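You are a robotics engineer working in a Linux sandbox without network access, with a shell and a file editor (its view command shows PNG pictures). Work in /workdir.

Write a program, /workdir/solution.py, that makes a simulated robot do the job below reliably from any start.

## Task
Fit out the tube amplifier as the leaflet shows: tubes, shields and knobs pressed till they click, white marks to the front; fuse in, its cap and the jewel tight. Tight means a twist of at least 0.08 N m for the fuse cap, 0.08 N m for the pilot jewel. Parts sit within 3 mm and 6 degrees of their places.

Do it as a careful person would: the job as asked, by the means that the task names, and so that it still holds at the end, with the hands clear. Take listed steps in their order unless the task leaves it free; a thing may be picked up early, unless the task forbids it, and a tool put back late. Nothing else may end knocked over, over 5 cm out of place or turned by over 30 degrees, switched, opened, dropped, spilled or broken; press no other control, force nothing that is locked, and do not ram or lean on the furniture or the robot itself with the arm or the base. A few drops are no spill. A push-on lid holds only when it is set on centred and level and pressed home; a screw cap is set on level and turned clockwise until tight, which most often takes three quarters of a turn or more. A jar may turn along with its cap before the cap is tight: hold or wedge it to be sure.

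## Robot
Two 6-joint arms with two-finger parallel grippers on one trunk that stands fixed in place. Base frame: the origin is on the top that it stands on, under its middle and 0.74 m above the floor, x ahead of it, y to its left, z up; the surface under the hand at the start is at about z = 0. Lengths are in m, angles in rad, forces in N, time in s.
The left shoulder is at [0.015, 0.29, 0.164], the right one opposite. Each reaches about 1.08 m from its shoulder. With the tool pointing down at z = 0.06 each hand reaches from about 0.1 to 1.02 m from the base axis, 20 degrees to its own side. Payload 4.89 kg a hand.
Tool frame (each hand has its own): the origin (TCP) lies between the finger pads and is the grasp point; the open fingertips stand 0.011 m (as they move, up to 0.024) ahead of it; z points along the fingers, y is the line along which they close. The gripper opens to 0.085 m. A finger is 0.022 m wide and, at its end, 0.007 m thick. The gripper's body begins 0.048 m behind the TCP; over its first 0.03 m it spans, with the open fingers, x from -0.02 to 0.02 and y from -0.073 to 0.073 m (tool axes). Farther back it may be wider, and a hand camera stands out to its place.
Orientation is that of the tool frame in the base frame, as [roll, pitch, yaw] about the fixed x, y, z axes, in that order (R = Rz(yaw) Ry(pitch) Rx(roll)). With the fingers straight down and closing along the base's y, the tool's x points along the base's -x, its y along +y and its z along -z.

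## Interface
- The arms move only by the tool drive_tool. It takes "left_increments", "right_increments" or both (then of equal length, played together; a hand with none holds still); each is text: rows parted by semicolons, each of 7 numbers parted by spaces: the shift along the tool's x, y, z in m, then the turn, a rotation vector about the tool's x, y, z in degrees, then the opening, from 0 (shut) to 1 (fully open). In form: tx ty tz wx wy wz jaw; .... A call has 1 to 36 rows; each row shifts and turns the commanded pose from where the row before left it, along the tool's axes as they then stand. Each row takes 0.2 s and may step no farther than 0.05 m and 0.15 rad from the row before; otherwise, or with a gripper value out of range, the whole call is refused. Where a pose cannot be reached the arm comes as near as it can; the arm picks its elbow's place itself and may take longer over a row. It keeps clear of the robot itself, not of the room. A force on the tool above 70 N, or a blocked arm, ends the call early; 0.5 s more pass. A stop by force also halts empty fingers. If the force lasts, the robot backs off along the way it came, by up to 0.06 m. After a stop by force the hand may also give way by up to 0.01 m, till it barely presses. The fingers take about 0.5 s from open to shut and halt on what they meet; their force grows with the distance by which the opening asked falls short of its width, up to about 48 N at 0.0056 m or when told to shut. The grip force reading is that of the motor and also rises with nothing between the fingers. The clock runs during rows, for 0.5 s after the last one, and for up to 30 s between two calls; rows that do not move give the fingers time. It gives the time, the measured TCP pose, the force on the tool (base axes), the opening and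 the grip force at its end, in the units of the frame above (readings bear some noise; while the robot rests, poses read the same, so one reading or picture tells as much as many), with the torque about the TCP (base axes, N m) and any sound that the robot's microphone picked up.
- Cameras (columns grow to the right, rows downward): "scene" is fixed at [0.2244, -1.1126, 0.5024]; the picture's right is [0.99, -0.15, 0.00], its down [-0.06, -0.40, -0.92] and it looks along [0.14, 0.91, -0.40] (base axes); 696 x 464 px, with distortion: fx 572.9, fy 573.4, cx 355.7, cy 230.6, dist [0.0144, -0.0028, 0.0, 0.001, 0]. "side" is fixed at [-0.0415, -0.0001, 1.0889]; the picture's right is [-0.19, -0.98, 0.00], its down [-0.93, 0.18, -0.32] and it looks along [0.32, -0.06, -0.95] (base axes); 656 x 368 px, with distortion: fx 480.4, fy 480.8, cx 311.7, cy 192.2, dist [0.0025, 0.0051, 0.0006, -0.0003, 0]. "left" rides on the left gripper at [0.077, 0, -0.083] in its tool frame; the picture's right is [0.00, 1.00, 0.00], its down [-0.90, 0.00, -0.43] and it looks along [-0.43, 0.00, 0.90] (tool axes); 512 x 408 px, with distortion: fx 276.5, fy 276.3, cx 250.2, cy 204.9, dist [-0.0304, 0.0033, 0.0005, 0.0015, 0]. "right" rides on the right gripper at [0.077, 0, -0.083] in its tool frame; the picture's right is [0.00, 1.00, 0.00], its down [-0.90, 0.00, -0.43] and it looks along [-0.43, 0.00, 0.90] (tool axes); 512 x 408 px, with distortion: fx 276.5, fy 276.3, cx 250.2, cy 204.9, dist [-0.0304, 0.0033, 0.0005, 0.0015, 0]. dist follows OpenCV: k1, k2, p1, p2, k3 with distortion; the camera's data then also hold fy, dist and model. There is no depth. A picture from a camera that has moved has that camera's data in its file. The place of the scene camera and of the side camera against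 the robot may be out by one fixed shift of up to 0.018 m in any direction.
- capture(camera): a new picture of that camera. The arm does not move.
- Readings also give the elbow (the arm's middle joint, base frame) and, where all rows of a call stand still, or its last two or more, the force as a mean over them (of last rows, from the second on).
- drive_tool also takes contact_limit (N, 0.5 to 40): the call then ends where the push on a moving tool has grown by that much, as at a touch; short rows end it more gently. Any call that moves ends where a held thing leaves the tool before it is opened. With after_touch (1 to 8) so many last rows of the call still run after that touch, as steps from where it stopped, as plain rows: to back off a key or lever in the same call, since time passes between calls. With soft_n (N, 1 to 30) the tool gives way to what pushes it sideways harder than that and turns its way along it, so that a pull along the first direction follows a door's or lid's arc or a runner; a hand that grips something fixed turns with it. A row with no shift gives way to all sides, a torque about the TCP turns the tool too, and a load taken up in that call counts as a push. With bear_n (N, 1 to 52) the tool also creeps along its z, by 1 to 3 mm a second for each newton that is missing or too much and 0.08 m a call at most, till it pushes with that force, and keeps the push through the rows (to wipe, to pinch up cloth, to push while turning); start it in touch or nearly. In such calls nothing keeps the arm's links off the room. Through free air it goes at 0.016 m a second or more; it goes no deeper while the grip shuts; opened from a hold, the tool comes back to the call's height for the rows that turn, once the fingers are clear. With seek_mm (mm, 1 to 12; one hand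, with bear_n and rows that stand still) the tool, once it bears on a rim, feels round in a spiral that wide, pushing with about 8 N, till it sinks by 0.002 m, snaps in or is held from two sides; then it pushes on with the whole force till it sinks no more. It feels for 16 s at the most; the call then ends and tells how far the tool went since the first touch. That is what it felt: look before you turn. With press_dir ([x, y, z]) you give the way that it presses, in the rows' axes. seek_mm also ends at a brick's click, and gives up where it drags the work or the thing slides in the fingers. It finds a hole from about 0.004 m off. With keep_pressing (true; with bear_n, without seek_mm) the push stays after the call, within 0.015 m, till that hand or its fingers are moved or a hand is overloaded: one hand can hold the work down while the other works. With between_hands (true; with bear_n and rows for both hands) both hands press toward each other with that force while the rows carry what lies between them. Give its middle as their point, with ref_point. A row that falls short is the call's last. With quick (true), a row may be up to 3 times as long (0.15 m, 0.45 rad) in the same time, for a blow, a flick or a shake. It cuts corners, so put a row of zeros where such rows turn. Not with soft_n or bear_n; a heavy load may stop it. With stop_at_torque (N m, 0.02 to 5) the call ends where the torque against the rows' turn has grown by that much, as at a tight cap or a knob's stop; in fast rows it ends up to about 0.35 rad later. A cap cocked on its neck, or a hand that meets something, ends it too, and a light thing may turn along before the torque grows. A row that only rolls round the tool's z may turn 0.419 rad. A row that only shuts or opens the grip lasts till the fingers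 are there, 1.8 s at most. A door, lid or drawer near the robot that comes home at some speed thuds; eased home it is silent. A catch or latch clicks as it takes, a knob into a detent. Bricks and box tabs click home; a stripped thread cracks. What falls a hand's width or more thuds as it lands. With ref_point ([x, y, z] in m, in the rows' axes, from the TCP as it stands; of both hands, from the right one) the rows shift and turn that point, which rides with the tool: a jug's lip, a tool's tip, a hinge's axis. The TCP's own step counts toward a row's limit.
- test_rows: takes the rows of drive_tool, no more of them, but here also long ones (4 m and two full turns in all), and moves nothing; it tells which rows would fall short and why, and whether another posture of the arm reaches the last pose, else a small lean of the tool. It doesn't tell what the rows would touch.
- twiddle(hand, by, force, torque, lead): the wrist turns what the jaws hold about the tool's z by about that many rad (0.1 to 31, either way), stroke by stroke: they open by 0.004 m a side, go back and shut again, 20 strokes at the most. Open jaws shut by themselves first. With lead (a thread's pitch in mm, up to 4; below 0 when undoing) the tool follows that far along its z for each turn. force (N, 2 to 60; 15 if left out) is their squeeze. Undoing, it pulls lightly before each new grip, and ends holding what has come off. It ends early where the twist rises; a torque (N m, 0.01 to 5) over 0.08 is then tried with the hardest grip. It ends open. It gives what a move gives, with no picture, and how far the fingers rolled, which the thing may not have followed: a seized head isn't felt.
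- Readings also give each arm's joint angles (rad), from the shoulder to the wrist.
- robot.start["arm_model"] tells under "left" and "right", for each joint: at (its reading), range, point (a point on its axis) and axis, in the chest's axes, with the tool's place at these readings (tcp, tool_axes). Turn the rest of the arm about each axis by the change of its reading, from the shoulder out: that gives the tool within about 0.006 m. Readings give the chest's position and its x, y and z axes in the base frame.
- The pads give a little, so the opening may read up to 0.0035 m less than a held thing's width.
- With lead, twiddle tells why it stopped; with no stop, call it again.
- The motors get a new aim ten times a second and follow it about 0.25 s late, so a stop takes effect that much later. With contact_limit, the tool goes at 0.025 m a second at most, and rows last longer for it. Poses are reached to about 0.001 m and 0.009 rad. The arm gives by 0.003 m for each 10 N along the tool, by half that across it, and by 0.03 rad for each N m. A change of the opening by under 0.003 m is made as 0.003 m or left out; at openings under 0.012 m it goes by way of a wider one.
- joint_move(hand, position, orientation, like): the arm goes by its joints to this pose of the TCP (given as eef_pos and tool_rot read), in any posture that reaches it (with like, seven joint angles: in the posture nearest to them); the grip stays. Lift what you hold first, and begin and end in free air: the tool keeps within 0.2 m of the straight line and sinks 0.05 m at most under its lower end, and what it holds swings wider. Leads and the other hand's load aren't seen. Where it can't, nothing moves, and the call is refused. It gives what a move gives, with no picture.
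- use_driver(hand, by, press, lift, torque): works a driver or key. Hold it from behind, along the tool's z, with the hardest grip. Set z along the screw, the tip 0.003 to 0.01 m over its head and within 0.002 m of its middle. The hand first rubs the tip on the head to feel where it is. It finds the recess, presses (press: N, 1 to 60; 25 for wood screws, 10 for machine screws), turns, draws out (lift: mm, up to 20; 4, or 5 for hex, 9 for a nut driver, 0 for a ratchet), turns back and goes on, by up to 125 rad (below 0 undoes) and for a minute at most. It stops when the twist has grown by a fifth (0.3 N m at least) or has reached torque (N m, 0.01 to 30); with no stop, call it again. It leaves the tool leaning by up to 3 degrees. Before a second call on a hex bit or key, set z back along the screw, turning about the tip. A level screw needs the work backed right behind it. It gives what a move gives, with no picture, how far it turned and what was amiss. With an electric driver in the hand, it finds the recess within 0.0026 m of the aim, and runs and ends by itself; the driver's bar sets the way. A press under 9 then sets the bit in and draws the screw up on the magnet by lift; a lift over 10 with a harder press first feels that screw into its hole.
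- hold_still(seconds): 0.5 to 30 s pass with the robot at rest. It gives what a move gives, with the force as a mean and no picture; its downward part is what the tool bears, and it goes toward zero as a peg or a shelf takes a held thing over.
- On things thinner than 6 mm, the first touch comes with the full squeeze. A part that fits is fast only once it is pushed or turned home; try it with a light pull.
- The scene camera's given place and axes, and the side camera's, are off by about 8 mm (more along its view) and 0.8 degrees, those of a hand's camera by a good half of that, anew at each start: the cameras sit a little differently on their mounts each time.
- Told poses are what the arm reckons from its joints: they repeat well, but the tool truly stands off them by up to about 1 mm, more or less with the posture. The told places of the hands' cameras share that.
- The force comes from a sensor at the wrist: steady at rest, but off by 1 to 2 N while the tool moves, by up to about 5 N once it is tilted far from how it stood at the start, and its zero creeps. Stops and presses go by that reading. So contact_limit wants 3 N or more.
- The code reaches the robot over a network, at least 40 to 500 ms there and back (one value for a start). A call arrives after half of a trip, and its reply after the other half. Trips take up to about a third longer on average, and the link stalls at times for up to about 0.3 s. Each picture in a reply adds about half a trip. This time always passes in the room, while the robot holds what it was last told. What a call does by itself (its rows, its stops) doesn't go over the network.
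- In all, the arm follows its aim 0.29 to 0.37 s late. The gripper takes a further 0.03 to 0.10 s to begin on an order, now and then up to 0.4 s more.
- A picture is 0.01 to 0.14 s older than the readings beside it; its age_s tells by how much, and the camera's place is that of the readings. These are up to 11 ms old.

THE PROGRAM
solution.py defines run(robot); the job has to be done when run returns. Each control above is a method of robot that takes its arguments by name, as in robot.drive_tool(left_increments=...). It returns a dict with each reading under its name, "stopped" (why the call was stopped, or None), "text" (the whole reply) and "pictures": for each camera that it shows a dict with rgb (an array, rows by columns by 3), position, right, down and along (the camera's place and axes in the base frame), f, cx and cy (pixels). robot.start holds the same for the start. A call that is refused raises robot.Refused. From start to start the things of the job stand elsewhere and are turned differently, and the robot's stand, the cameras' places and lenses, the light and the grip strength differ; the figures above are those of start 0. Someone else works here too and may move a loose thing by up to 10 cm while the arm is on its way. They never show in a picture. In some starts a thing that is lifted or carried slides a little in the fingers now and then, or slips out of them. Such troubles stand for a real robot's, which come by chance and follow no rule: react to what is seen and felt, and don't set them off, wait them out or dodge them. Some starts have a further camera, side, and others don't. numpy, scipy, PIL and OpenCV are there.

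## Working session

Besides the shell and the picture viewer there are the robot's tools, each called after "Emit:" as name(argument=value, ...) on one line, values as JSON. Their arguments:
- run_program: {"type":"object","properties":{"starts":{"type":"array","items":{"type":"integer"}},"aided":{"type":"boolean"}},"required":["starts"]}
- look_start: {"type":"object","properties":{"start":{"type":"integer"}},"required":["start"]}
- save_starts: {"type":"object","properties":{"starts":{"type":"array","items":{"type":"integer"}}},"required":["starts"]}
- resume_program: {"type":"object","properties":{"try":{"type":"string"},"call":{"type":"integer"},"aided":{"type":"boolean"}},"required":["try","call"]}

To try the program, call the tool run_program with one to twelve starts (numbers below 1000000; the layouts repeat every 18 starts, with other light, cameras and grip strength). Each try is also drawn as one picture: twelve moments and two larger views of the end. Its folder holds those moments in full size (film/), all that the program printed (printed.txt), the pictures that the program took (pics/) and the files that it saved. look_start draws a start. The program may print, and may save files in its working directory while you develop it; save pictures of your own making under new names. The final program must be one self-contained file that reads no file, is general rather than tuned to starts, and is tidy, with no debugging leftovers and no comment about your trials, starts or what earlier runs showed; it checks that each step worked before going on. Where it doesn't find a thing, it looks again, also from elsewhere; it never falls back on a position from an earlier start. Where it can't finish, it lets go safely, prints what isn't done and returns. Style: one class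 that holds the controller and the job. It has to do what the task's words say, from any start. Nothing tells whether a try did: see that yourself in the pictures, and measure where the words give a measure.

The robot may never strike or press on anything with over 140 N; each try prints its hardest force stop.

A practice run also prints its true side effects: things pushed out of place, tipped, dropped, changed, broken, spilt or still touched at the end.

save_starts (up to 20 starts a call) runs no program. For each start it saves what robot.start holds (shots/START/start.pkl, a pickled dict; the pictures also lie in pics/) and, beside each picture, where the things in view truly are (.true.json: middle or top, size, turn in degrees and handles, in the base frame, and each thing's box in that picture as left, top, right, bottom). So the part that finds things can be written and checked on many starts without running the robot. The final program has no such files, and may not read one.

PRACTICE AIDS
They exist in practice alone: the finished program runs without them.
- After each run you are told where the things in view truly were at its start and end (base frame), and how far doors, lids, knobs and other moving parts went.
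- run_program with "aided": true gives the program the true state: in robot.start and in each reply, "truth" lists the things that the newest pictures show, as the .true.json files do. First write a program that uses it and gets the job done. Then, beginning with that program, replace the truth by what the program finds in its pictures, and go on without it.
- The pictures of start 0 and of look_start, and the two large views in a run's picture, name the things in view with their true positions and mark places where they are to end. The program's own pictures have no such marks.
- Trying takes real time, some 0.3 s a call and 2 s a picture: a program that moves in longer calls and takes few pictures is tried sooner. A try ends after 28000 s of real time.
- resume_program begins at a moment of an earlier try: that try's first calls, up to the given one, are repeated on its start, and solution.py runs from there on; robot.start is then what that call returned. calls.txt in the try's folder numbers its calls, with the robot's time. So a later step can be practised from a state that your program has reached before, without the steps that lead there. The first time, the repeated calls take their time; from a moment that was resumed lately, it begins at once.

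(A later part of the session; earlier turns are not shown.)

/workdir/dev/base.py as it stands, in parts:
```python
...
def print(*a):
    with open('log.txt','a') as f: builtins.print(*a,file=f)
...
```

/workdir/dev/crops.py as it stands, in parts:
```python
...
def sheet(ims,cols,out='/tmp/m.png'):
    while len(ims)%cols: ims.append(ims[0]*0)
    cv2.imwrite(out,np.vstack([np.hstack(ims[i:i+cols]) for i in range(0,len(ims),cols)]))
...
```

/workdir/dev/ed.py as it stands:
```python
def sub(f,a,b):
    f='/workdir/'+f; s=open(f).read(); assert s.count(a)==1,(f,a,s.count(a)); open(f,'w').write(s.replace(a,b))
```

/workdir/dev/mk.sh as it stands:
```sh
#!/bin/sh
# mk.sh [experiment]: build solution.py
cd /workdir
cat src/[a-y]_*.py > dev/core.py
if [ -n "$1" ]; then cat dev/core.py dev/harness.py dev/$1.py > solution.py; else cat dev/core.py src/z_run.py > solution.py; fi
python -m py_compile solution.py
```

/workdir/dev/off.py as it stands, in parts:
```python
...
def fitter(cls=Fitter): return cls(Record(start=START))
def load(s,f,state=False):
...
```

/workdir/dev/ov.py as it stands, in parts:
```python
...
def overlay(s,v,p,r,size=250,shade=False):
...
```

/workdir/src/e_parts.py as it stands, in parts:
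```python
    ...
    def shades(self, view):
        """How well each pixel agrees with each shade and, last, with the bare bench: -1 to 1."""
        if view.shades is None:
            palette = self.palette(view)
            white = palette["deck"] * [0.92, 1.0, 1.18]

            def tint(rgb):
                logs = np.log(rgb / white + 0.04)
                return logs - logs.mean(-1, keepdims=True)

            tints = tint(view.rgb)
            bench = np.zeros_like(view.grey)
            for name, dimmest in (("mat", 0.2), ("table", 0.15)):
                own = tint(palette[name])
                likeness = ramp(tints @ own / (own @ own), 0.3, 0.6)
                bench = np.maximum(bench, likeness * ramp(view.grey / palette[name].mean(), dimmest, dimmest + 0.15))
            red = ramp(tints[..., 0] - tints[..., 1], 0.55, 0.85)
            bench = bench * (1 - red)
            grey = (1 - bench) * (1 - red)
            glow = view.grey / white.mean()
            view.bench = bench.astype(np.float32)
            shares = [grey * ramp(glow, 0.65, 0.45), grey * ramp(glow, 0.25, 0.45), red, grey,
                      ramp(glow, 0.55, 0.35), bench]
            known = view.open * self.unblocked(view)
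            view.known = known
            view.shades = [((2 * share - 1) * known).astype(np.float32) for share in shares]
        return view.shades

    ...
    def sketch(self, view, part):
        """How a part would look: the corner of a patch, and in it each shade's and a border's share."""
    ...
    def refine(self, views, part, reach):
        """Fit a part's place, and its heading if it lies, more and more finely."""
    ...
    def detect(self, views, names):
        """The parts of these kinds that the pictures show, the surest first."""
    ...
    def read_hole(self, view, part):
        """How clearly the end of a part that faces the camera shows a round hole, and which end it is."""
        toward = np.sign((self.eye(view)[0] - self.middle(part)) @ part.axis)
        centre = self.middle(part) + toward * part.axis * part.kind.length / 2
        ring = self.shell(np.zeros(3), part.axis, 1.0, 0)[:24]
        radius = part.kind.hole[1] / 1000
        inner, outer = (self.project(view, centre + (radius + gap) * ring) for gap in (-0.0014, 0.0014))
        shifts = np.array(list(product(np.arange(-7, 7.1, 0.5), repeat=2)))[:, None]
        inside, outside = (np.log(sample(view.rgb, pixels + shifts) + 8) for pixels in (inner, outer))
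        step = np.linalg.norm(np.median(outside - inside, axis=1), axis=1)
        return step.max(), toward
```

```bash
cd /workdir/dev; python - <<'E'
from ed import sub
sub('src/e_parts.py','''        step = np.linalg.norm(np.median(outside - inside, axis=1), axis=1)
        return step.max(), toward''','''        steps = outside - inside
        mean = steps.mean(1, keepdims=True)
        steps = (steps * mean).sum(2) / np.maximum(np.linalg.norm(mean, axis=2), 1e-6)
        return np.percentile(steps, 15, axis=1).max(), toward''')
sub('src/e_parts.py','("table", 0.15)','("table", 0.25)')
E
sh mk.sh; python t5.py | head -3; cat > t6.py <<'E'
from crops import *
from ov import overlay
ims=[]; 
def zones(s,v,p):
    c,sh=s.sketch(v,p); o={}
    for k,m in sh.items():
        W=np.float32([[1,0,-c[0]],[0,1,-c[1]]]); o[k]=round(float((cv2.warpAffine(s.shades(v)[k],W,m.shape[::-1])*m).sum()/m.sum()),2)
    return o
for run in ('36','46','44','51'):
    s=fitter(); fs=sorted(glob.glob('../runs/022_start%s/v*.png'%run)); vs=[v for v in (load(s,f,True) for f in fs if 'survey' in f) if v.hand=='right']
    F=[p for p in s.detect(vs,['jewel']) if p.axis[2]>.5][:4]; got=[]
    for p in F:
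        if any(np.linalg.norm(p.foot-q)<.01 for q in got): continue
        got.append(p.foot); print(run,p.foot.round(3),round(p.score,2),[zones(s,v,p) for v in vs[:2]]); ims+= [overlay(s,vs[1],p,20,150),overlay(s,vs[1],p,20,150,True)]
        for f in fs:
            if 'jewel' in f or 'cap' in f:
                v=load(s,f,True); q=s.refine([v],p,.004)
                if q.score>.3: print('     ',round(q.score,2),zones(s,v,q))
sheet(ims,10)
E
python t6.py
```

```text
shieldL-1 0.12@0.7 0.29@0.7 0.10@0.7 0.22@0.7 0.11@0.7 0.03@0.6 0.41@0.5 0.13@0.7
shieldL1 0.56@0.5 1.20@0.7 0.14@0.6 0.55@0.7 0.22@0.6 1.08@0.7 1.06@0.7 0.46@0.7
fusecap1 0.03@0.9 0.05@0.9 0.09@0.9 0.04@0.9 0.03@0.9 0.02@0.9
36 [ 0.219 -0.551  0.   ] 0.72 [{2: 0.61, 5: 0.79}, {2: 0.77, 5: 0.72}]
36 [ 0.254 -0.552  0.   ] 0.72 [{2: 0.63, 5: 0.83}, {2: 0.73, 5: 0.71}]
36 [ 0.503 -0.368  0.012] 0.7 [{2: 0.45, 5: 0.59}, {2: 0.81, 5: 0.73}]
      0.81 {2: 0.85, 5: 0.74}
46 [ 0.169 -0.403  0.   ] 0.75 [{2: 0.73, 5: 0.74}, {2: 0.79, 5: 0.71}]
46 [ 0.204 -0.403  0.   ] 0.71 [{2: 0.63, 5: 0.81}, {2: 0.7, 5: 0.76}]
      0.68 {2: 0.99, 5: 0.18}
46 [ 0.414 -0.228  0.012] 0.62 [{2: 0.39, 5: 0.44}, {2: 0.78, 5: 0.58}]
      0.77 {2: 0.83, 5: 0.68}
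      0.76 {2: 0.85, 5: 0.63}
      0.72 {2: 0.84, 5: 0.54}
      0.75 {2: 0.86, 5: 0.59}
44 [ 0.219 -0.504  0.   ] 0.75 [{1: -0.8, 2: 0.73, 5: 0.77}, {2: 0.79, 5: 0.68}]
      0.53 {2: 0.95, 5: -0.09}
44 [ 0.255 -0.504  0.   ] 0.71 [{2: 0.66, 5: 0.82}, {2: 0.72, 5: 0.67}]
      0.53 {2: 1.0, 5: -0.16}
51 [ 0.219 -0.353  0.   ] 0.73 [{2: 0.68, 5: 0.75}, {2: 0.79, 5: 0.68}]
      0.54 {2: 0.79, 5: 0.02}
      0.76 {2: 0.76, 5: 0.69}
      0.74 {2: 0.94, 5: 0.43}
51 [ 0.254 -0.352  0.   ] 0.71 [{2: 0.64, 5: 0.83}, {2: 0.72, 5: 0.7}]
      0.81 {2: 0.97, 5: 0.57}
      0.66 {2: 0.75, 5: 0.36}
      0.72 {2: 0.88, 5: 0.47}
```

View /tmp/m.png

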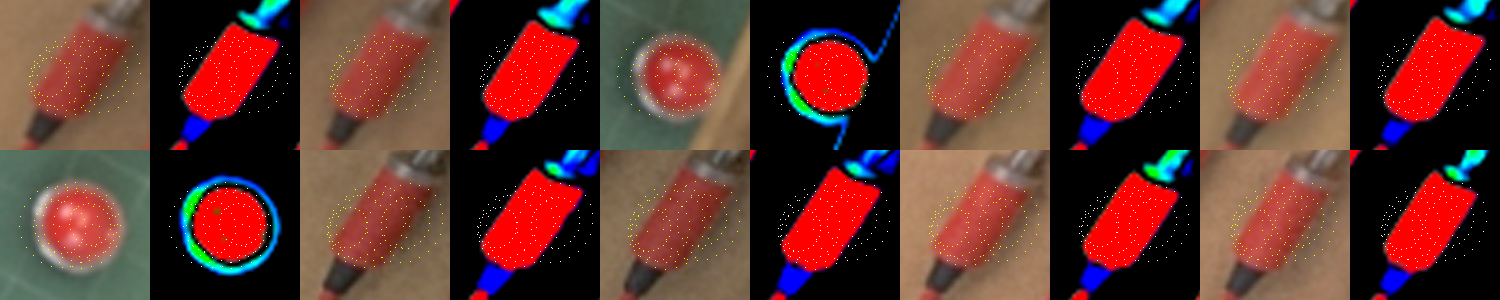

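```bash
cd /workdir && ls src dev && cat src/a_head.py src/b_motion.py
```

```text
dev:
ba.py
base.py
core.py
crops.py
e1.py
e10.py
e11.py
e12.py
e13.py
e2.py
e3.py
e4.py
e5.py
e6.py
e7.py
e8.py
e9.py
ed.py
harness.py
lg.sh
meas.py
meas2.py
mk.sh
mont.py
off.py
ov.py
recal.py
sweep.py
t1.py
t2.py
t3.py
t4.py
t5.py
t6.py
vis.py
x1.py
x2.py

src:
a_head.py
b_motion.py
c_space.py
d_amp.py
e_parts.py
z_run.py
"""Fit out a tube amplifier: tubes, shields, fuse, fuse cap, pilot jewel and knobs.

Lengths are in metres, angles in degrees and forces in newtons. A hand's pose is a point, a yaw
and a tilt: at yaw 0 and tilt 0 the fingers point down and the camera is on the robot's side,
and a positive tilt lifts the camera over the fingers. The amplifier's own frame has its origin
under the middle of the chassis, x toward its back and y toward the tube racks.
"""
from itertools import product
from types import SimpleNamespace as Record

import cv2
import numpy as np
from scipy.optimize import least_squares
from scipy.spatial.transform import Rotation

UP = np.array([0.0, 0.0, 1.0])

# The robot.
SIDES = {"left": 1, "right": -1}
SPAN = 0.085
TIP = 0.024
LENS = np.array([0.077, 0.0, -0.083])
SIGHT = np.array([-0.43, 0.0, 0.903])
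PLUMB_TILT = 25.4
UPPER_ARM, FOREARM, ARM_OFFSET, WRIST_LINK, WRIST_BACK = 0.425, 0.392, 0.134, 0.1, 0.242
SWING_RADIUS = 0.34
CRUISE = 0.125

# The amplifier and the board that it stands on.
MAT, DECK = 0.012, 0.066
BLOCKS = [  # x from, x to, y from, y to, top
    (-0.158, 0.162, -0.348, 0.348, MAT),
    (-0.080, 0.111, 0.212, 0.333, 0.028),
    (-0.130, -0.098, 0.217, 0.250, 0.026),
    (-0.095, 0.095, -0.170, 0.170, DECK),
    (0.026, 0.086, 0.104, 0.160, 0.122),
    (0.026, 0.086, -0.160, -0.104, 0.122),
    (0.040, 0.072, 0.098, 0.166, 0.128),
    (0.040, 0.072, -0.166, -0.098, 0.128),
]
PANEL = (-0.0901, -0.0338, 0.1255)  # the dark panel: x from, x to, half its length
DECK_RIM = (0.0946, 0.1693)  # half the width and length of the light deck
OCTALS = [(0.056, y) for y in (0.056, 0.0, -0.056)]
NOVALS = [(-0.002, y) for y in (0.056, 0.0, -0.056)]
SHAFTS = [(-0.060, y) for y in (0.093, 0.031, -0.031, -0.093)]
HOLDER, PILOT = (-0.008, 0.132), (-0.008, -0.132)
POSTS = (  # place, radius, top
    [(place, 0.018, 0.080) for place in OCTALS]
    + [(place, 0.016, 0.085) for place in NOVALS]
    + [(place, 0.004, 0.080) for place in SHAFTS]
    + [(HOLDER, 0.009, 0.091), (PILOT, 0.009, 0.083)]
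)

# The height map of the bench: its corner, its cell and its size in cells.
CORNER, CELL, CELLS = np.array([-0.1, -0.9]), 0.002, (500, 900)
UNSEEN = 0.27

# The parts: radius and length, the width that the fingers meet, the height of the grip over the
# foot and the height of the foot when the part is home. In mm, as heights and radii: its looks as
# shaded bands from foot to top, the two ends of its white mark, and a hole that tells its ends apart.
DARK, LIGHT, RED, GREY, DIM, BENCH, MIRROR, GLINT = range(8)
KINDS = {
    "rectifier": Record(
        radius=0.0165, length=0.076, width=0.029, grip=0.066, home=0.067,
        bands=[(16, 16, 33, 16, RED), (33, 14, 41, 14, MIRROR), (41, 14, 65, 14, GREY),
               (65, 14, 72, 12.2, GREY), (72, 12.2, 77.6, 6.2, GREY)],
        mark=(18, 16.5, 28, 16.5), hole=None),
    "power tube": Record(
        radius=0.0165, length=0.092, width=0.030, grip=0.081, home=0.067,
        bands=[(16, 16, 33, 16, DARK), (33, 15, 41, 15, MIRROR), (41, 15, 80, 15, GREY),
               (80, 15, 87.5, 13, GREY), (87.5, 13, 93.5, 6.6, GREY)],
        mark=(18, 16.5, 28, 16.5), hole=None),
    "preamp tube": Record(
        radius=0.0105, length=0.056, width=0.021, grip=0.050, home=0.068,
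        bands=[(14, 10, 49, 10, GREY), (49, 10, 54, 8.7, GREY), (54, 8.7, 58, 4.4, GREY)],
        mark=None, hole=None),
    "shield": Record(
        radius=0.015, length=0.055, width=0.030, grip=0.056, home=0.074,
        bands=[(0, 15, 54, 15, MIRROR), (54, 15, 56, 4.8, LIGHT), (56, 4.8, 56.1, 0, DIM)],
        mark=None, hole=(55, 4.8)),
    "fuse": Record(
        radius=0.003, length=0.032, width=0.0065, grip=0.049, home=0.074,
        bands=[(12, 3.2, 31.9, 3.2, MIRROR), (31.9, 3.2, 32, 0, GREY)],
        mark=None, hole=None),
    "fuse cap": Record(
        radius=0.0105, length=0.025, width=0.021, grip=0.032, home=0.087,
        bands=[(0, 10.5, 25, 10.5, DARK)],
        mark=None, hole=(0, 6.5)),
    "jewel": Record(
        radius=0.0105, length=0.022, width=0.021, grip=0.027, home=0.072,
        bands=[(-0.1, 0, 0, 6.8, DIM), (0, 6.8, 0.1, 10.5, LIGHT), (0.1, 10.5, 13, 10.5, MIRROR),
               (13, 9, 17.5, 7.8, RED), (17.5, 7.8, 20.5, 5, RED), (20.5, 5, 22, 0, GLINT)],
        mark=None, hole=None),
    "knob": Record(
        radius=0.014, length=0.019, width=0.021, grip=0.029, home=0.0695,
        bands=[(0, 14, 3, 14, DARK), (3, 10.5, 19, 9.8, GREY)],
        mark=(19, 1.5, 19, 9), hole=None),
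}
LYING_SHADES = {MIRROR: GREY, LIGHT: MIRROR, DIM: MIRROR, GLINT: RED}


def spin(angle):
    """The turn about the vertical."""
    return Rotation.from_euler("z", angle, degrees=True).as_matrix()


def frame(yaw, tilt):
    """The tool's axes, as columns."""
    turn = Rotation.from_euler("ZY", [yaw, tilt], degrees=True).as_matrix()
    return turn * [-1, 1, -1]


def wrap(angle):
    return (angle + 180) % 360 - 180


def bearing(vector):
    return np.degrees(np.arctan2(vector[1], vector[0]))


def level(angle):
    """The level unit vector with this bearing."""
    return spin(angle)[:, 0]


def pose(point, yaw=0.0, tilt=0.0):
    return Record(point=np.array(point, float), yaw=float(yaw), tilt=float(tilt))


def hand_boxes(opening):
    """The hand as boxes in the tool's frame, each a low and a high corner."""
    half = opening / 2
    tip = np.sqrt(0.0575**2 - (half - 0.0055) ** 2) - 0.033
    widest = np.interp(opening, [0, 0.034, SPAN], [0.063, 0.069, 0.073])
    finger = [
        ((-0.011, half, tip - 0.007), (0.011, half + 0.007, tip)),
        ((-0.011, half, tip - 0.040), (0.011, half + 0.0135, tip - 0.007)),
        ((-0.015, half, -0.060), (0.015, min(half + 0.029, widest), tip - 0.040)),
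    ]
    boxes = finger + [((a[0], -b[1], a[2]), (b[0], -a[1], b[2])) for a, b in finger]
    return boxes + [
        ((-0.019, -widest, -0.104), (0.019, widest, -0.048)),
        ((-0.0375, -0.0375, -0.150), (0.0375, 0.0375, -0.100)),
        ((0.030, -0.013, -0.116), (0.099, 0.013, -0.083)),
        ((-0.057, -0.020, -0.124), (-0.035, 0.020, -0.087)),
    ]


def hand_cloud(opening):
    """Points on the hand's surface, in the tool's frame."""
    cloud = []
    for low, high in hand_boxes(opening):
        ticks = [np.linspace(a, b, int(np.ceil((b - a) / 0.005)) + 1) for a, b in zip(low, high)]
        points = np.stack(np.meshgrid(*ticks), -1).reshape(-1, 3)
        cloud.append(points[((points == low) | (points == high)).any(1)])
    return np.concatenate(cloud)


def sample(image, pixels, outside=0.0):
    """The image's values at these pixels (column, row), of any leading shape."""
    flat = np.asarray(pixels, np.float32).reshape(-1, 2)
    padded = np.zeros((-(-len(flat) // 512) * 512, 2), np.float32)
    padded[: len(flat)] = flat
    values = cv2.remap(image, padded.reshape(-1, 512, 2), None, cv2.INTER_LINEAR,
                       borderValue=(outside,) * 4)
    values = values.reshape((-1,) + image.shape[2:])[: len(flat)]
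    return values.reshape(np.shape(pixels)[:-1] + image.shape[2:])


def ramp(value, low, high):
    """0 at low, 1 at high and in a straight line between them."""
    return np.clip((value - low) / (high - low), 0, 1)


def disc(radius):
    """A round kernel of this radius in cells."""
    size = 2 * int(round(radius)) + 1
    return cv2.getStructuringElement(cv2.MORPH_ELLIPSE, (size, size))


class Fitter:
    """The controller of the two arms, and the job."""

    def __init__(self, robot):
        self.robot = robot
        self.readings = dict(robot.start)
        self.sounds = ""
        chest = np.array(robot.start["chest position"])
        self.bases = {hand: chest + robot.start["arm_model"][hand]["point"][0] for hand in SIDES}
        self.aims = {hand: self.measured(hand) for hand in SIDES}
        self.jaws = {hand: min(self.opening(hand), SPAN) for hand in SIDES}
        self.held = {hand: None for hand in SIDES}
        self.mounts = {hand: np.zeros(6) for hand in SIDES}
        self.palettes = {hand: {} for hand in SIDES}
        self.amp = None
        self.bare = np.zeros(CELLS, bool)
        self.clutter = np.full(CELLS, UNSEEN, np.float32)
        self.parts = []

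    # ---- Readings and moves

    def note(self, reply):
        """Keep a reply's readings and sounds."""
        self.readings.update(reply)
        self.sounds += "".join(line for line in reply["text"].splitlines() if "heard" in line)
        return reply

    def measured(self, hand):
        axes = Rotation.from_euler("xyz", self.readings[hand + "_tool_rot"]).as_matrix()
        return np.array(self.readings[hand + "_eef_pos"], float), axes

    def opening(self, hand):
        return self.readings[hand + "_opening"]

    def force(self, hand):
        return np.array(self.readings[hand + "_contact_force"], float)

    def where(self, hand):
        """The pose that the hand was last told."""
        point, axes = self.aims[hand]
        yaw = bearing(axes[:, 1]) - 90
        return pose(point, yaw, np.degrees(np.arctan2(-axes[:, 2] @ level(yaw), -axes[2, 2])))

    def rows(self, hand, poses, step=0.04, turn=8.0):
        """The rows through these poses, each with the aim that it leaves."""
        point, axes = self.aims[hand]
        rows = []
        for goal in poses:
            shift = goal.point - point
            twist = Rotation.from_matrix(axes.T @ frame(goal.yaw, goal.tilt)).as_rotvec()
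            need = max(np.linalg.norm(shift) / step, np.degrees(np.linalg.norm(twist)) / turn)
            count = max(1, int(np.ceil(need - 1e-6)))
            for _ in range(count):
                row = [*axes.T @ shift / count, *np.degrees(twist) / count]
                point = point + shift / count
                axes = axes @ Rotation.from_rotvec(twist / count).as_matrix()
                rows.append((row, (point, axes)))
        return rows

    def script(self, hand, rows):
        jaw = min(self.jaws[hand] / SPAN, 1.0)
        text = "; ".join(" ".join(f"{value:.6f}" for value in (*row, jaw)) for row, _ in rows)
        return {hand + "_increments": text}

    def play(self, hand, rows, **options):
        """Run rows; return why they were stopped, if they were."""
        for first in range(0, len(rows), 36):
            batch = rows[first : first + 36]
            reply = self.note(self.robot.drive_tool(**self.script(hand, batch), **options))
            self.aims[hand] = batch[-1][1]
            point, axes = self.measured(hand)
            lag = Rotation.from_matrix(axes.T @ self.aims[hand][1]).magnitude()
            astray = np.linalg.norm(point - self.aims[hand][0]) > 0.003 or lag > 0.03
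            if reply["stopped"] or astray or "bear_n" in options:
                self.aims[hand] = point, axes
            if reply["stopped"]:
                return reply["stopped"]
        return None

    def pause(self, hand, count=2, jaw=None, **options):
        """Stand still, perhaps while the fingers move or the tool bears on something."""
        if jaw is not None:
            self.jaws[hand] = jaw
        return self.play(hand, [([0.0] * 6, self.aims[hand])] * count, **options)

    def move(self, hand, poses, step=0.04):
        """Go through free air, and make sure that the hand gets there."""
        for _ in range(3):
            rows = self.rows(hand, poses, step)
            stopped = self.play(hand, rows + [([0.0] * 6, rows[-1][1])])
            if stopped:
                raise RuntimeError(f"a move was stopped: {stopped}")
            miss = np.linalg.norm(self.measured(hand)[0] - poses[-1].point)
            if miss < 0.003:
                return
            poses = poses[-1:]
        raise RuntimeError("a pose is out of reach")

    def rise(self, hand, height, step=0.04):
        here = self.where(hand)
        self.move(hand, [pose(here.point + height * UP, here.yaw, here.tilt)], step)

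    def posture(self, hand, goal):
        """The arm's pan, wrist roll and wrist joints at a pose, or None if it is beyond it."""
        axes = frame(goal.yaw, goal.tilt)
        wrist = goal.point - WRIST_BACK * axes[:, 2]
        out = wrist - self.bases[hand]
        radius = np.hypot(*out[:2])
        if radius < ARM_OFFSET + 0.05:
            return None
        pan = bearing(out) + SIDES[hand] * np.degrees(np.arcsin(ARM_OFFSET / radius))
        link = np.cross(level(pan + 90), axes[:, 2])
        link /= np.linalg.norm(link)
        inner = out + WRIST_LINK * link
        stretch = np.hypot(inner @ level(pan), inner[2])
        roll = np.degrees(np.arctan2(-np.cross(link, axes[:, 0]) @ axes[:, 2], link @ axes[:, 0]))
        if not 0.14 < stretch < UPPER_ARM + FOREARM - 0.015 or abs(roll) > 168:
            return None
        return Record(pan=pan, roll=roll, joints=np.array([wrist, wrist + WRIST_LINK * link]))

    def route(self, hand, goal, ground):
        """Poses up, out from the arm's base, round it, in and down to the goal; or None."""
        base = self.bases[hand]
        ends = []
        for end in (self.where(hand), goal):
            posture = self.posture(hand, end)
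            if posture is None and end is goal:
                return None
            out = end.point - base
            heading = bearing(out)
            near = heading if posture is None else posture.pan + posture.roll
            yaw = near + wrap(end.yaw - near)
            ends.append(np.array([np.hypot(*out[:2]), heading, end.point[2], yaw, end.tilt]))
        stages = ends
        if np.abs(ends[1] - ends[0])[[1, 3, 4]].max() > 30:
            wide = [np.maximum(end, [SWING_RADIUS, -999, -999, -999, -999]) for end in ends]
            stages = [ends[0], *wide, ends[1]]
        states = [stages[0]]
        for start, end in zip(stages, stages[1:]):
            count = int(np.ceil(np.linalg.norm((end - start) / [0.036, 4.5, 0.036, 8, 8])))
            states += list(np.linspace(start, end, count + 1)[1:])
        poses = [pose((base + r * level(a)) * [1, 1, 0] + z * UP, yaw, tilt)
                 for r, a, z, yaw, tilt in states]
        cloud = self.outline(hand)[::3]
        height = 0.0
        for step in poses:
            points = cloud @ frame(step.yaw, step.tilt).T + step.point * [1, 1, 0]
            below = np.maximum(self.height_at(ground, points) + 0.02, CRUISE)
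            height = max(height, (below - points[:, 2]).max())
        for step in poses:
            step.point[2] = max(step.point[2], height)
        if any(self.posture(hand, step) is None for step in poses[len(poses) // 2 :]):
            return None
        return poses + [goal]

    def in_reach(self, hand, poses):
        """Whether the robot finds every pose of a route in reach."""
        picks = sorted(set(np.linspace(0, len(poses) - 2, 20).round().astype(int))) + [-1]
        rows = self.rows(hand, [poses[index] for index in picks], step=1.0, turn=90.0)
        try:
            return "every row is in reach" in self.robot.test_rows(**self.script(hand, rows))["text"]
        except self.robot.Refused:
            return False

    def travel(self, hand, goal, jaw=None):
        """Go to a pose over everything on the bench; return False if there is no way to it."""
        if jaw is not None:
            self.jaws[hand] = jaw
        poses = self.route(hand, goal, self.obstacles(0.012))
        if poses is None or not self.in_reach(hand, poses):
            return False
        self.move(hand, poses)
        return True

    def park(self, hand):
        """Take a hand out of the other's way."""
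        spot = np.array([0.45, 0.62 * SIDES[hand], 0.40])
        if np.linalg.norm(self.where(hand).point - spot) < 0.02:
            return
        if not self.travel(hand, pose(spot)):
            here = self.where(hand)
            self.move(hand, [pose([*here.point[:2], spot[2]], here.yaw, here.tilt), pose(spot)])

    def use(self, hand):
        """Make room for this hand."""
        for other in SIDES:
            if other != hand:
                self.park(other)
```

```bash
cd /workdir && cat src/c_space.py src/d_amp.py
```

```text
    # ---- Free space

    def on_amp(self, points, amp=None):
        """Points of the amplifier's frame in the base frame."""
        x, y, yaw = self.amp if amp is None else amp
        return np.asarray(points) @ spin(yaw).T + [x, y, 0.0]

    @staticmethod
    def height_at(ground, points):
        cells = np.clip(np.rint((points[..., :2] - CORNER) / CELL), 0, np.array(CELLS) - 1)
        return ground[cells[..., 0].astype(int), cells[..., 1].astype(int)]

    @staticmethod
    def raise_patch(ground, corners, top):
        """Raise the map to this height within the hull of these points."""
        cells = np.rint((corners[:, 1::-1] - CORNER[::-1]) / CELL * 16).astype(np.int32)
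        patch = np.zeros(CELLS, np.uint8)
        cv2.fillConvexPoly(patch, cv2.convexHull(cells), 1, shift=4)
        ground[(patch > 0) & (ground < top)] = top

    @staticmethod
    def shell(foot, axis, radius, length):
        """Points round the two ends of a cylinder."""
        across = np.linalg.svd(np.reshape(axis, (1, 3)))[2][1:]
        angles = np.linspace(0, 2 * np.pi, 24, endpoint=False)
        ring = radius * np.c_[np.cos(angles), np.sin(angles)] @ across
        return np.concatenate([foot + ring, foot + length * np.asarray(axis) + ring])

    def body(self, part):
        return self.shell(part.foot, part.axis, part.kind.radius, part.kind.length)

    def fixtures(self):
        """The height map of the bare amplifier and its board."""
        ground = np.zeros(CELLS, np.float32)
        if self.amp is not None:
            for x0, x1, y0, y1, top in BLOCKS:
                self.raise_patch(ground, self.on_amp(list(product((x0, x1), (y0, y1), [0]))), top)
            for place, radius, top in POSTS:
                self.raise_patch(ground, self.shell(self.on_amp([*place, 0]), UP, radius, 0), top)
        return ground

    def ground(self, without=None):
        """The height map of the amplifier, its board and the parts."""
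        ground = self.fixtures()
        for part in self.parts:
            if part is not without and part.foot is not None:
                body = self.body(part)
                self.raise_patch(ground, body, body[:, 2].max())
        return ground

    def obstacles(self, margin, without=None):
        """The height map of everything on the bench, widened by a margin."""
        return cv2.dilate(np.maximum(self.ground(without), self.clutter), disc(margin / CELL))

    def outline(self, hand):
        """Points on the hand and on what it holds, in the tool's frame."""
        hold = self.held[hand]
        if hold is None:
            return hand_cloud(self.jaws[hand])
        kind = hold.part.kind
        body = self.shell(hold.foot, hold.axis, kind.radius, kind.length)
        return np.concatenate([hand_cloud(kind.width), body])

    def headroom(self, hand, goal, cloud, ground):
        """How far the hand at this pose, and so on its way down to it, stays over the map."""
        posture = self.posture(hand, goal)
        if posture is None:
            return -1.0
        rim = self.shell(np.zeros(3), UP, 0.045, 0)[:24:3] - 0.045 * UP
        wrist = (posture.joints[:, None] + rim).reshape(-1, 3)
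        points = np.concatenate([cloud @ frame(goal.yaw, goal.tilt).T + goal.point, wrist])
        return (points[:, 2] - self.height_at(ground, points)).min()

    # ---- Cameras and the amplifier

    def look(self, hand):
        """Take a picture with a hand's camera."""
        picture = self.note(self.robot.capture(camera=hand))["pictures"][hand]
        return self.view_of(hand, picture)

    def view_of(self, hand, picture):
        axes = np.array([picture["right"], picture["down"], picture["along"]], float).T
        view = Record(
            hand=hand,
            rgb=cv2.GaussianBlur(np.asarray(picture["rgb"], np.float32), (0, 0), 0.6),
            place=np.array(picture["position"], float),
            axes=Rotation.from_matrix(axes).as_matrix(),
            focus=np.array([picture["f"], picture.get("fy", picture["f"])]),
            middle=np.array([picture["cx"], picture["cy"]]),
            dist=picture.get("dist", [0.0] * 5),
        )
        view.grey = view.rgb.mean(2)
        view.open = self.unhidden(view)
        view.shades = None
        return view

    def eye(self, view, mount=None):
        """The camera's place and axes, with the error of its mount taken out."""
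        mount = self.mounts[view.hand] if mount is None else mount
        turn = Rotation.from_rotvec(mount[3:]).as_matrix()
        return view.place + view.axes @ mount[:3], view.axes @ turn

    def project(self, view, points, mount=None):
        place, axes = self.eye(view, mount)
        local = (np.asarray(points) - place) @ axes
        depth = np.maximum(local[..., 2], 0.005)
        x, y = local[..., 0] / depth, local[..., 1] / depth
        k1, k2, p1, p2 = view.dist[:4]
        square = np.minimum(x * x + y * y, 3.0)
        gain = 1 + k1 * square + k2 * square**2
        bent = [x * gain + 2 * p1 * x * y + p2 * (square + 2 * x * x),
                y * gain + 2 * p2 * x * y + p1 * (square + 2 * y * y)]
        return np.stack(bent, -1) * view.focus + view.middle

    def unhidden(self, view):
        """The share of each pixel that the hand and what it holds leave free."""
        point, axes = self.measured(view.hand)
        shapes = [np.array(list(product(*zip(low, high))))
                  for low, high in hand_boxes(self.opening(view.hand))[:7]]
        hold = self.held[view.hand]
        if hold is not None:
            kind = hold.part.kind
            shapes.append(self.shell(hold.foot, hold.axis, kind.radius, kind.length))
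        hidden = np.zeros(view.grey.shape, np.uint8)
        for shape in shapes:
            shape[:, 2] = np.maximum(shape[:, 2], -0.085)
            pixels = np.clip(self.project(view, shape @ axes.T + point), -2000, 2000)
            cv2.fillConvexPoly(hidden, cv2.convexHull(pixels.astype(np.int32)), 1)
        calibrated = self.mounts[view.hand].any()
        return 1 - cv2.dilate(hidden, disc(4 if calibrated else 18)).astype(np.float32)

    def view_from(self, hand, target, distance, yaw, tilt):
        """A picture of the target from this far away, or None if the hand cannot get there."""
        goal = pose(target - frame(yaw, tilt) @ (LENS + distance * SIGHT), yaw, tilt)
        if self.headroom(hand, goal, self.outline(hand), self.obstacles(0.01)) < 0.015:
            return None
        return self.look(hand) if self.travel(hand, goal) else None

    def in_sight(self, view, points, ground):
        """Which points the camera sees past the hand and past all that stands on the bench."""
        rays = self.eye(view)[0] - points
        steps = np.linspace(0.004, 0.11, 28)[:, None, None]
        probes = points + steps * rays / rays[:, 2:]
        clear = (probes[..., 2] > self.height_at(ground, probes)).all(0)
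        return clear & (sample(view.open, self.project(view, points)) > 0.99)

    def spot_amp(self, view):
        """A rough place and turn of the amplifier in one picture, and how well it matches."""
        pitch, reach, half = 0.004, 120, 55
        ticks = np.arange(-reach, reach + 1) * pitch
        middle = self.eye(view)[0]
        grid = np.stack([*np.meshgrid(ticks + middle[0], ticks + middle[1], indexing="ij"),
                         np.full((len(ticks),) * 2, DECK)], -1)
        pixels = self.project(view, grid)
        seen = sample(view.open, pixels)
        grey = sample(view.grey, pixels)
        grey = np.where(seen > 0.99, grey, np.median(grey[seen > 0.99])).astype(np.float32)
        x, y = np.meshgrid(*[np.arange(-half, half + 1) * pitch] * 2, indexing="ij")
        pattern = np.where((abs(x) < 0.095) & (abs(y) < 0.17), 1.0, -0.5)
        pattern[(x > PANEL[0]) & (x < PANEL[1]) & (abs(y) < PANEL[2])] = -1.0
        pattern[(x > 0.02) & (x < 0.095) & (abs(y) > 0.1) & (abs(y) < 0.17)] = -1.0
        pattern[(abs(x) > 0.12) | (abs(y) > 0.2)] = 0.0
        best = (-1.0, None)
        for yaw in range(-45, 46, 3):
            turn = cv2.getRotationMatrix2D((half, half), yaw, 1.0)
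            turned = cv2.warpAffine(pattern.astype(np.float32), turn, pattern.shape)
            scores = cv2.matchTemplate(grey, turned, cv2.TM_CCOEFF_NORMED)
            row, column = np.unravel_index(scores.argmax(), scores.shape)
            if scores[row, column] > best[0]:
                best = scores[row, column], np.array([*grid[row + half, column + half, :2], yaw])
        return best

    @staticmethod
    def deck_edges():
        """Points on the deck's dark-to-light edges, and the way to the light side at each."""
        (x0, x1, y1), (x, y) = PANEL, DECK_RIM
        lines = [((x0, -y1), (x0, y1), (-1, 0)), ((x1, -y1), (x1, y1), (1, 0)),
                 ((x0, -y1), (x1, -y1), (0, -1)), ((x0, y1), (x1, y1), (0, 1)),
                 ((-x, -y), (-x, y), (1, 0)), ((x, -0.095), (x, 0.095), (-1, 0)),
                 ((-x, -y), (0.02, -y), (0, 1)), ((-x, y), (0.02, y), (0, -1))]
        points, ways = [], []
        for start, end, way in lines:
            length = np.linalg.norm(np.subtract(end, start))
            for along in np.arange(0.009, length - 0.008, 0.004) / length:
                points.append([*np.add(start, along * np.subtract(end, start)), DECK])
                ways.append([*way, 0.0])
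        return np.array(points), np.array(ways)

    def match_edges(self, view, ground, slack, window):
        """The deck's edges in a picture: points of the model, their pixels and the edges' normals."""
        points, ways = self.deck_edges()
        seen = self.in_sight(view, self.on_amp(points), ground)
        points, ways = points[seen], ways[seen]
        if len(points) < 30:
            return points[:0], np.zeros((0, 2)), np.zeros((0, 2))
        pixels = self.project(view, self.on_amp(points))
        along = self.project(view, self.on_amp(points + 0.001 * np.cross(ways, UP))) - pixels
        normals = along[:, ::-1] * [1, -1] / np.linalg.norm(along, axis=1, keepdims=True)
        light = self.project(view, self.on_amp(points + 0.001 * ways)) - pixels
        normals *= np.sign((normals * light).sum(1, keepdims=True))

        def contrast(at, gap):
            bright = sample(view.grey, at + gap * normals)
            dark = sample(view.grey, at - gap * normals)
            return (bright - dark) / (bright + dark + 10), bright - dark

        shifts = np.array(list(product(range(-slack, slack + 1), repeat=2)))
        fits = np.clip(contrast(pixels + shifts[:, None], 1.5)[0], -0.3, 0.3).mean(1)
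        pixels = pixels + shifts[fits.argmax()]
        offsets = np.arange(-window, window + 0.1, 0.25)
        steep = contrast(pixels + offsets[:, None, None] * normals, 1.0)[1]
        peak = np.clip(steep.argmax(0), 2, len(offsets) - 3)
        before, top, after = (steep[peak + k, np.arange(len(peak))] for k in (-2, 0, 2))
        fine = 0.25 * (after - before) / np.maximum(2 * top - before - after, 1e-3)
        pixels = pixels + (offsets[peak] + np.clip(fine, -0.5, 0.5))[:, None] * normals
        good = (contrast(pixels, 2.0)[0] > 0.12) & (peak == steep.argmax(0))
        return points[good], pixels[good], normals[good]

    def fit_amp(self, views, slack, with_mount=False):
        """Fit the amplifier's place, and perhaps the camera's mount, to the deck's edges."""
        hand = views[0].hand
        before = self.amp, self.mounts[hand]
        scale = np.array([0.001, 0.001, 0.3] + [0.001] * 3 + [0.004] * 3)
        for reach, window in ((slack, 5), (2, 3), (0, 2)):
            ground = cv2.dilate(self.ground(), disc(1))
            matches = [self.match_edges(view, ground, reach, window) for view in views]
            start = np.r_[self.amp, self.mounts[hand]]

            def unpack(change):
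                state = start + scale * np.r_[change, np.zeros(9 - len(change))]
                return state[:3], state[3:]

            def misses(change):
                amp, mount = unpack(change)
                gaps = [((self.project(view, self.on_amp(points, amp), mount) - pixels) * normals).sum(1)
                        for view, (points, pixels, normals) in zip(views, matches)]
                return np.concatenate(gaps + [0.1 * change])

            fit = least_squares(misses, np.zeros(9 if with_mount else 3), loss="soft_l1", f_scale=0.4)
            self.amp, self.mounts[hand] = unpack(fit.x)
        close = np.abs(fit.fun[: -len(fit.x)]) < 1.0
        sideways = np.isin(np.abs(np.concatenate([match[0] for match in matches])[:, 1]), (PANEL[2], DECK_RIM[1]))
        fewest = min((close & sideways).sum() / 8, (close & ~sideways).sum() / 30)
        if fewest < len(views) or close.mean() < 0.7:
            self.amp, self.mounts[hand] = before
            return False
        return True

    def find_amp(self, hand):
        """Look down on the bench from one place after another until the amplifier is found."""
        for x, y in ((0.34, 0.0), (0.34, 0.2), (0.34, -0.2), (0.5, 0.0), (0.34, 0.4), (0.34, -0.4)):
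            view = self.view_from(hand, np.array([x, y, 0.0]), 0.54, 0, PLUMB_TILT)
            if view is not None:
                score, self.amp = self.spot_amp(view)
                if score > 0.45 and self.fit_amp([view], 6):
                    return view
                self.amp = None
        raise RuntimeError("the amplifier was not found")

    def calibrate(self, hand):
        """Find the error of a camera's mount from pictures of the deck taken from all round."""
        views = []
        for yaw, tilt, distance in ((75, 10, 0.24), (0, 25, 0.30), (-75, 10, 0.24), (0, -5, 0.21),
                                    (40, 25, 0.22), (-40, 0, 0.22)):
            view = self.view_from(hand, self.on_amp([-0.015, 0, DECK]), distance, self.amp[2] + yaw, tilt)
            if view is not None:
                views.append(view)
                if len(views) >= 4 and self.fit_amp(views, 20, with_mount=True):
                    return
        raise RuntimeError(f"the {hand} camera could not be calibrated")
```

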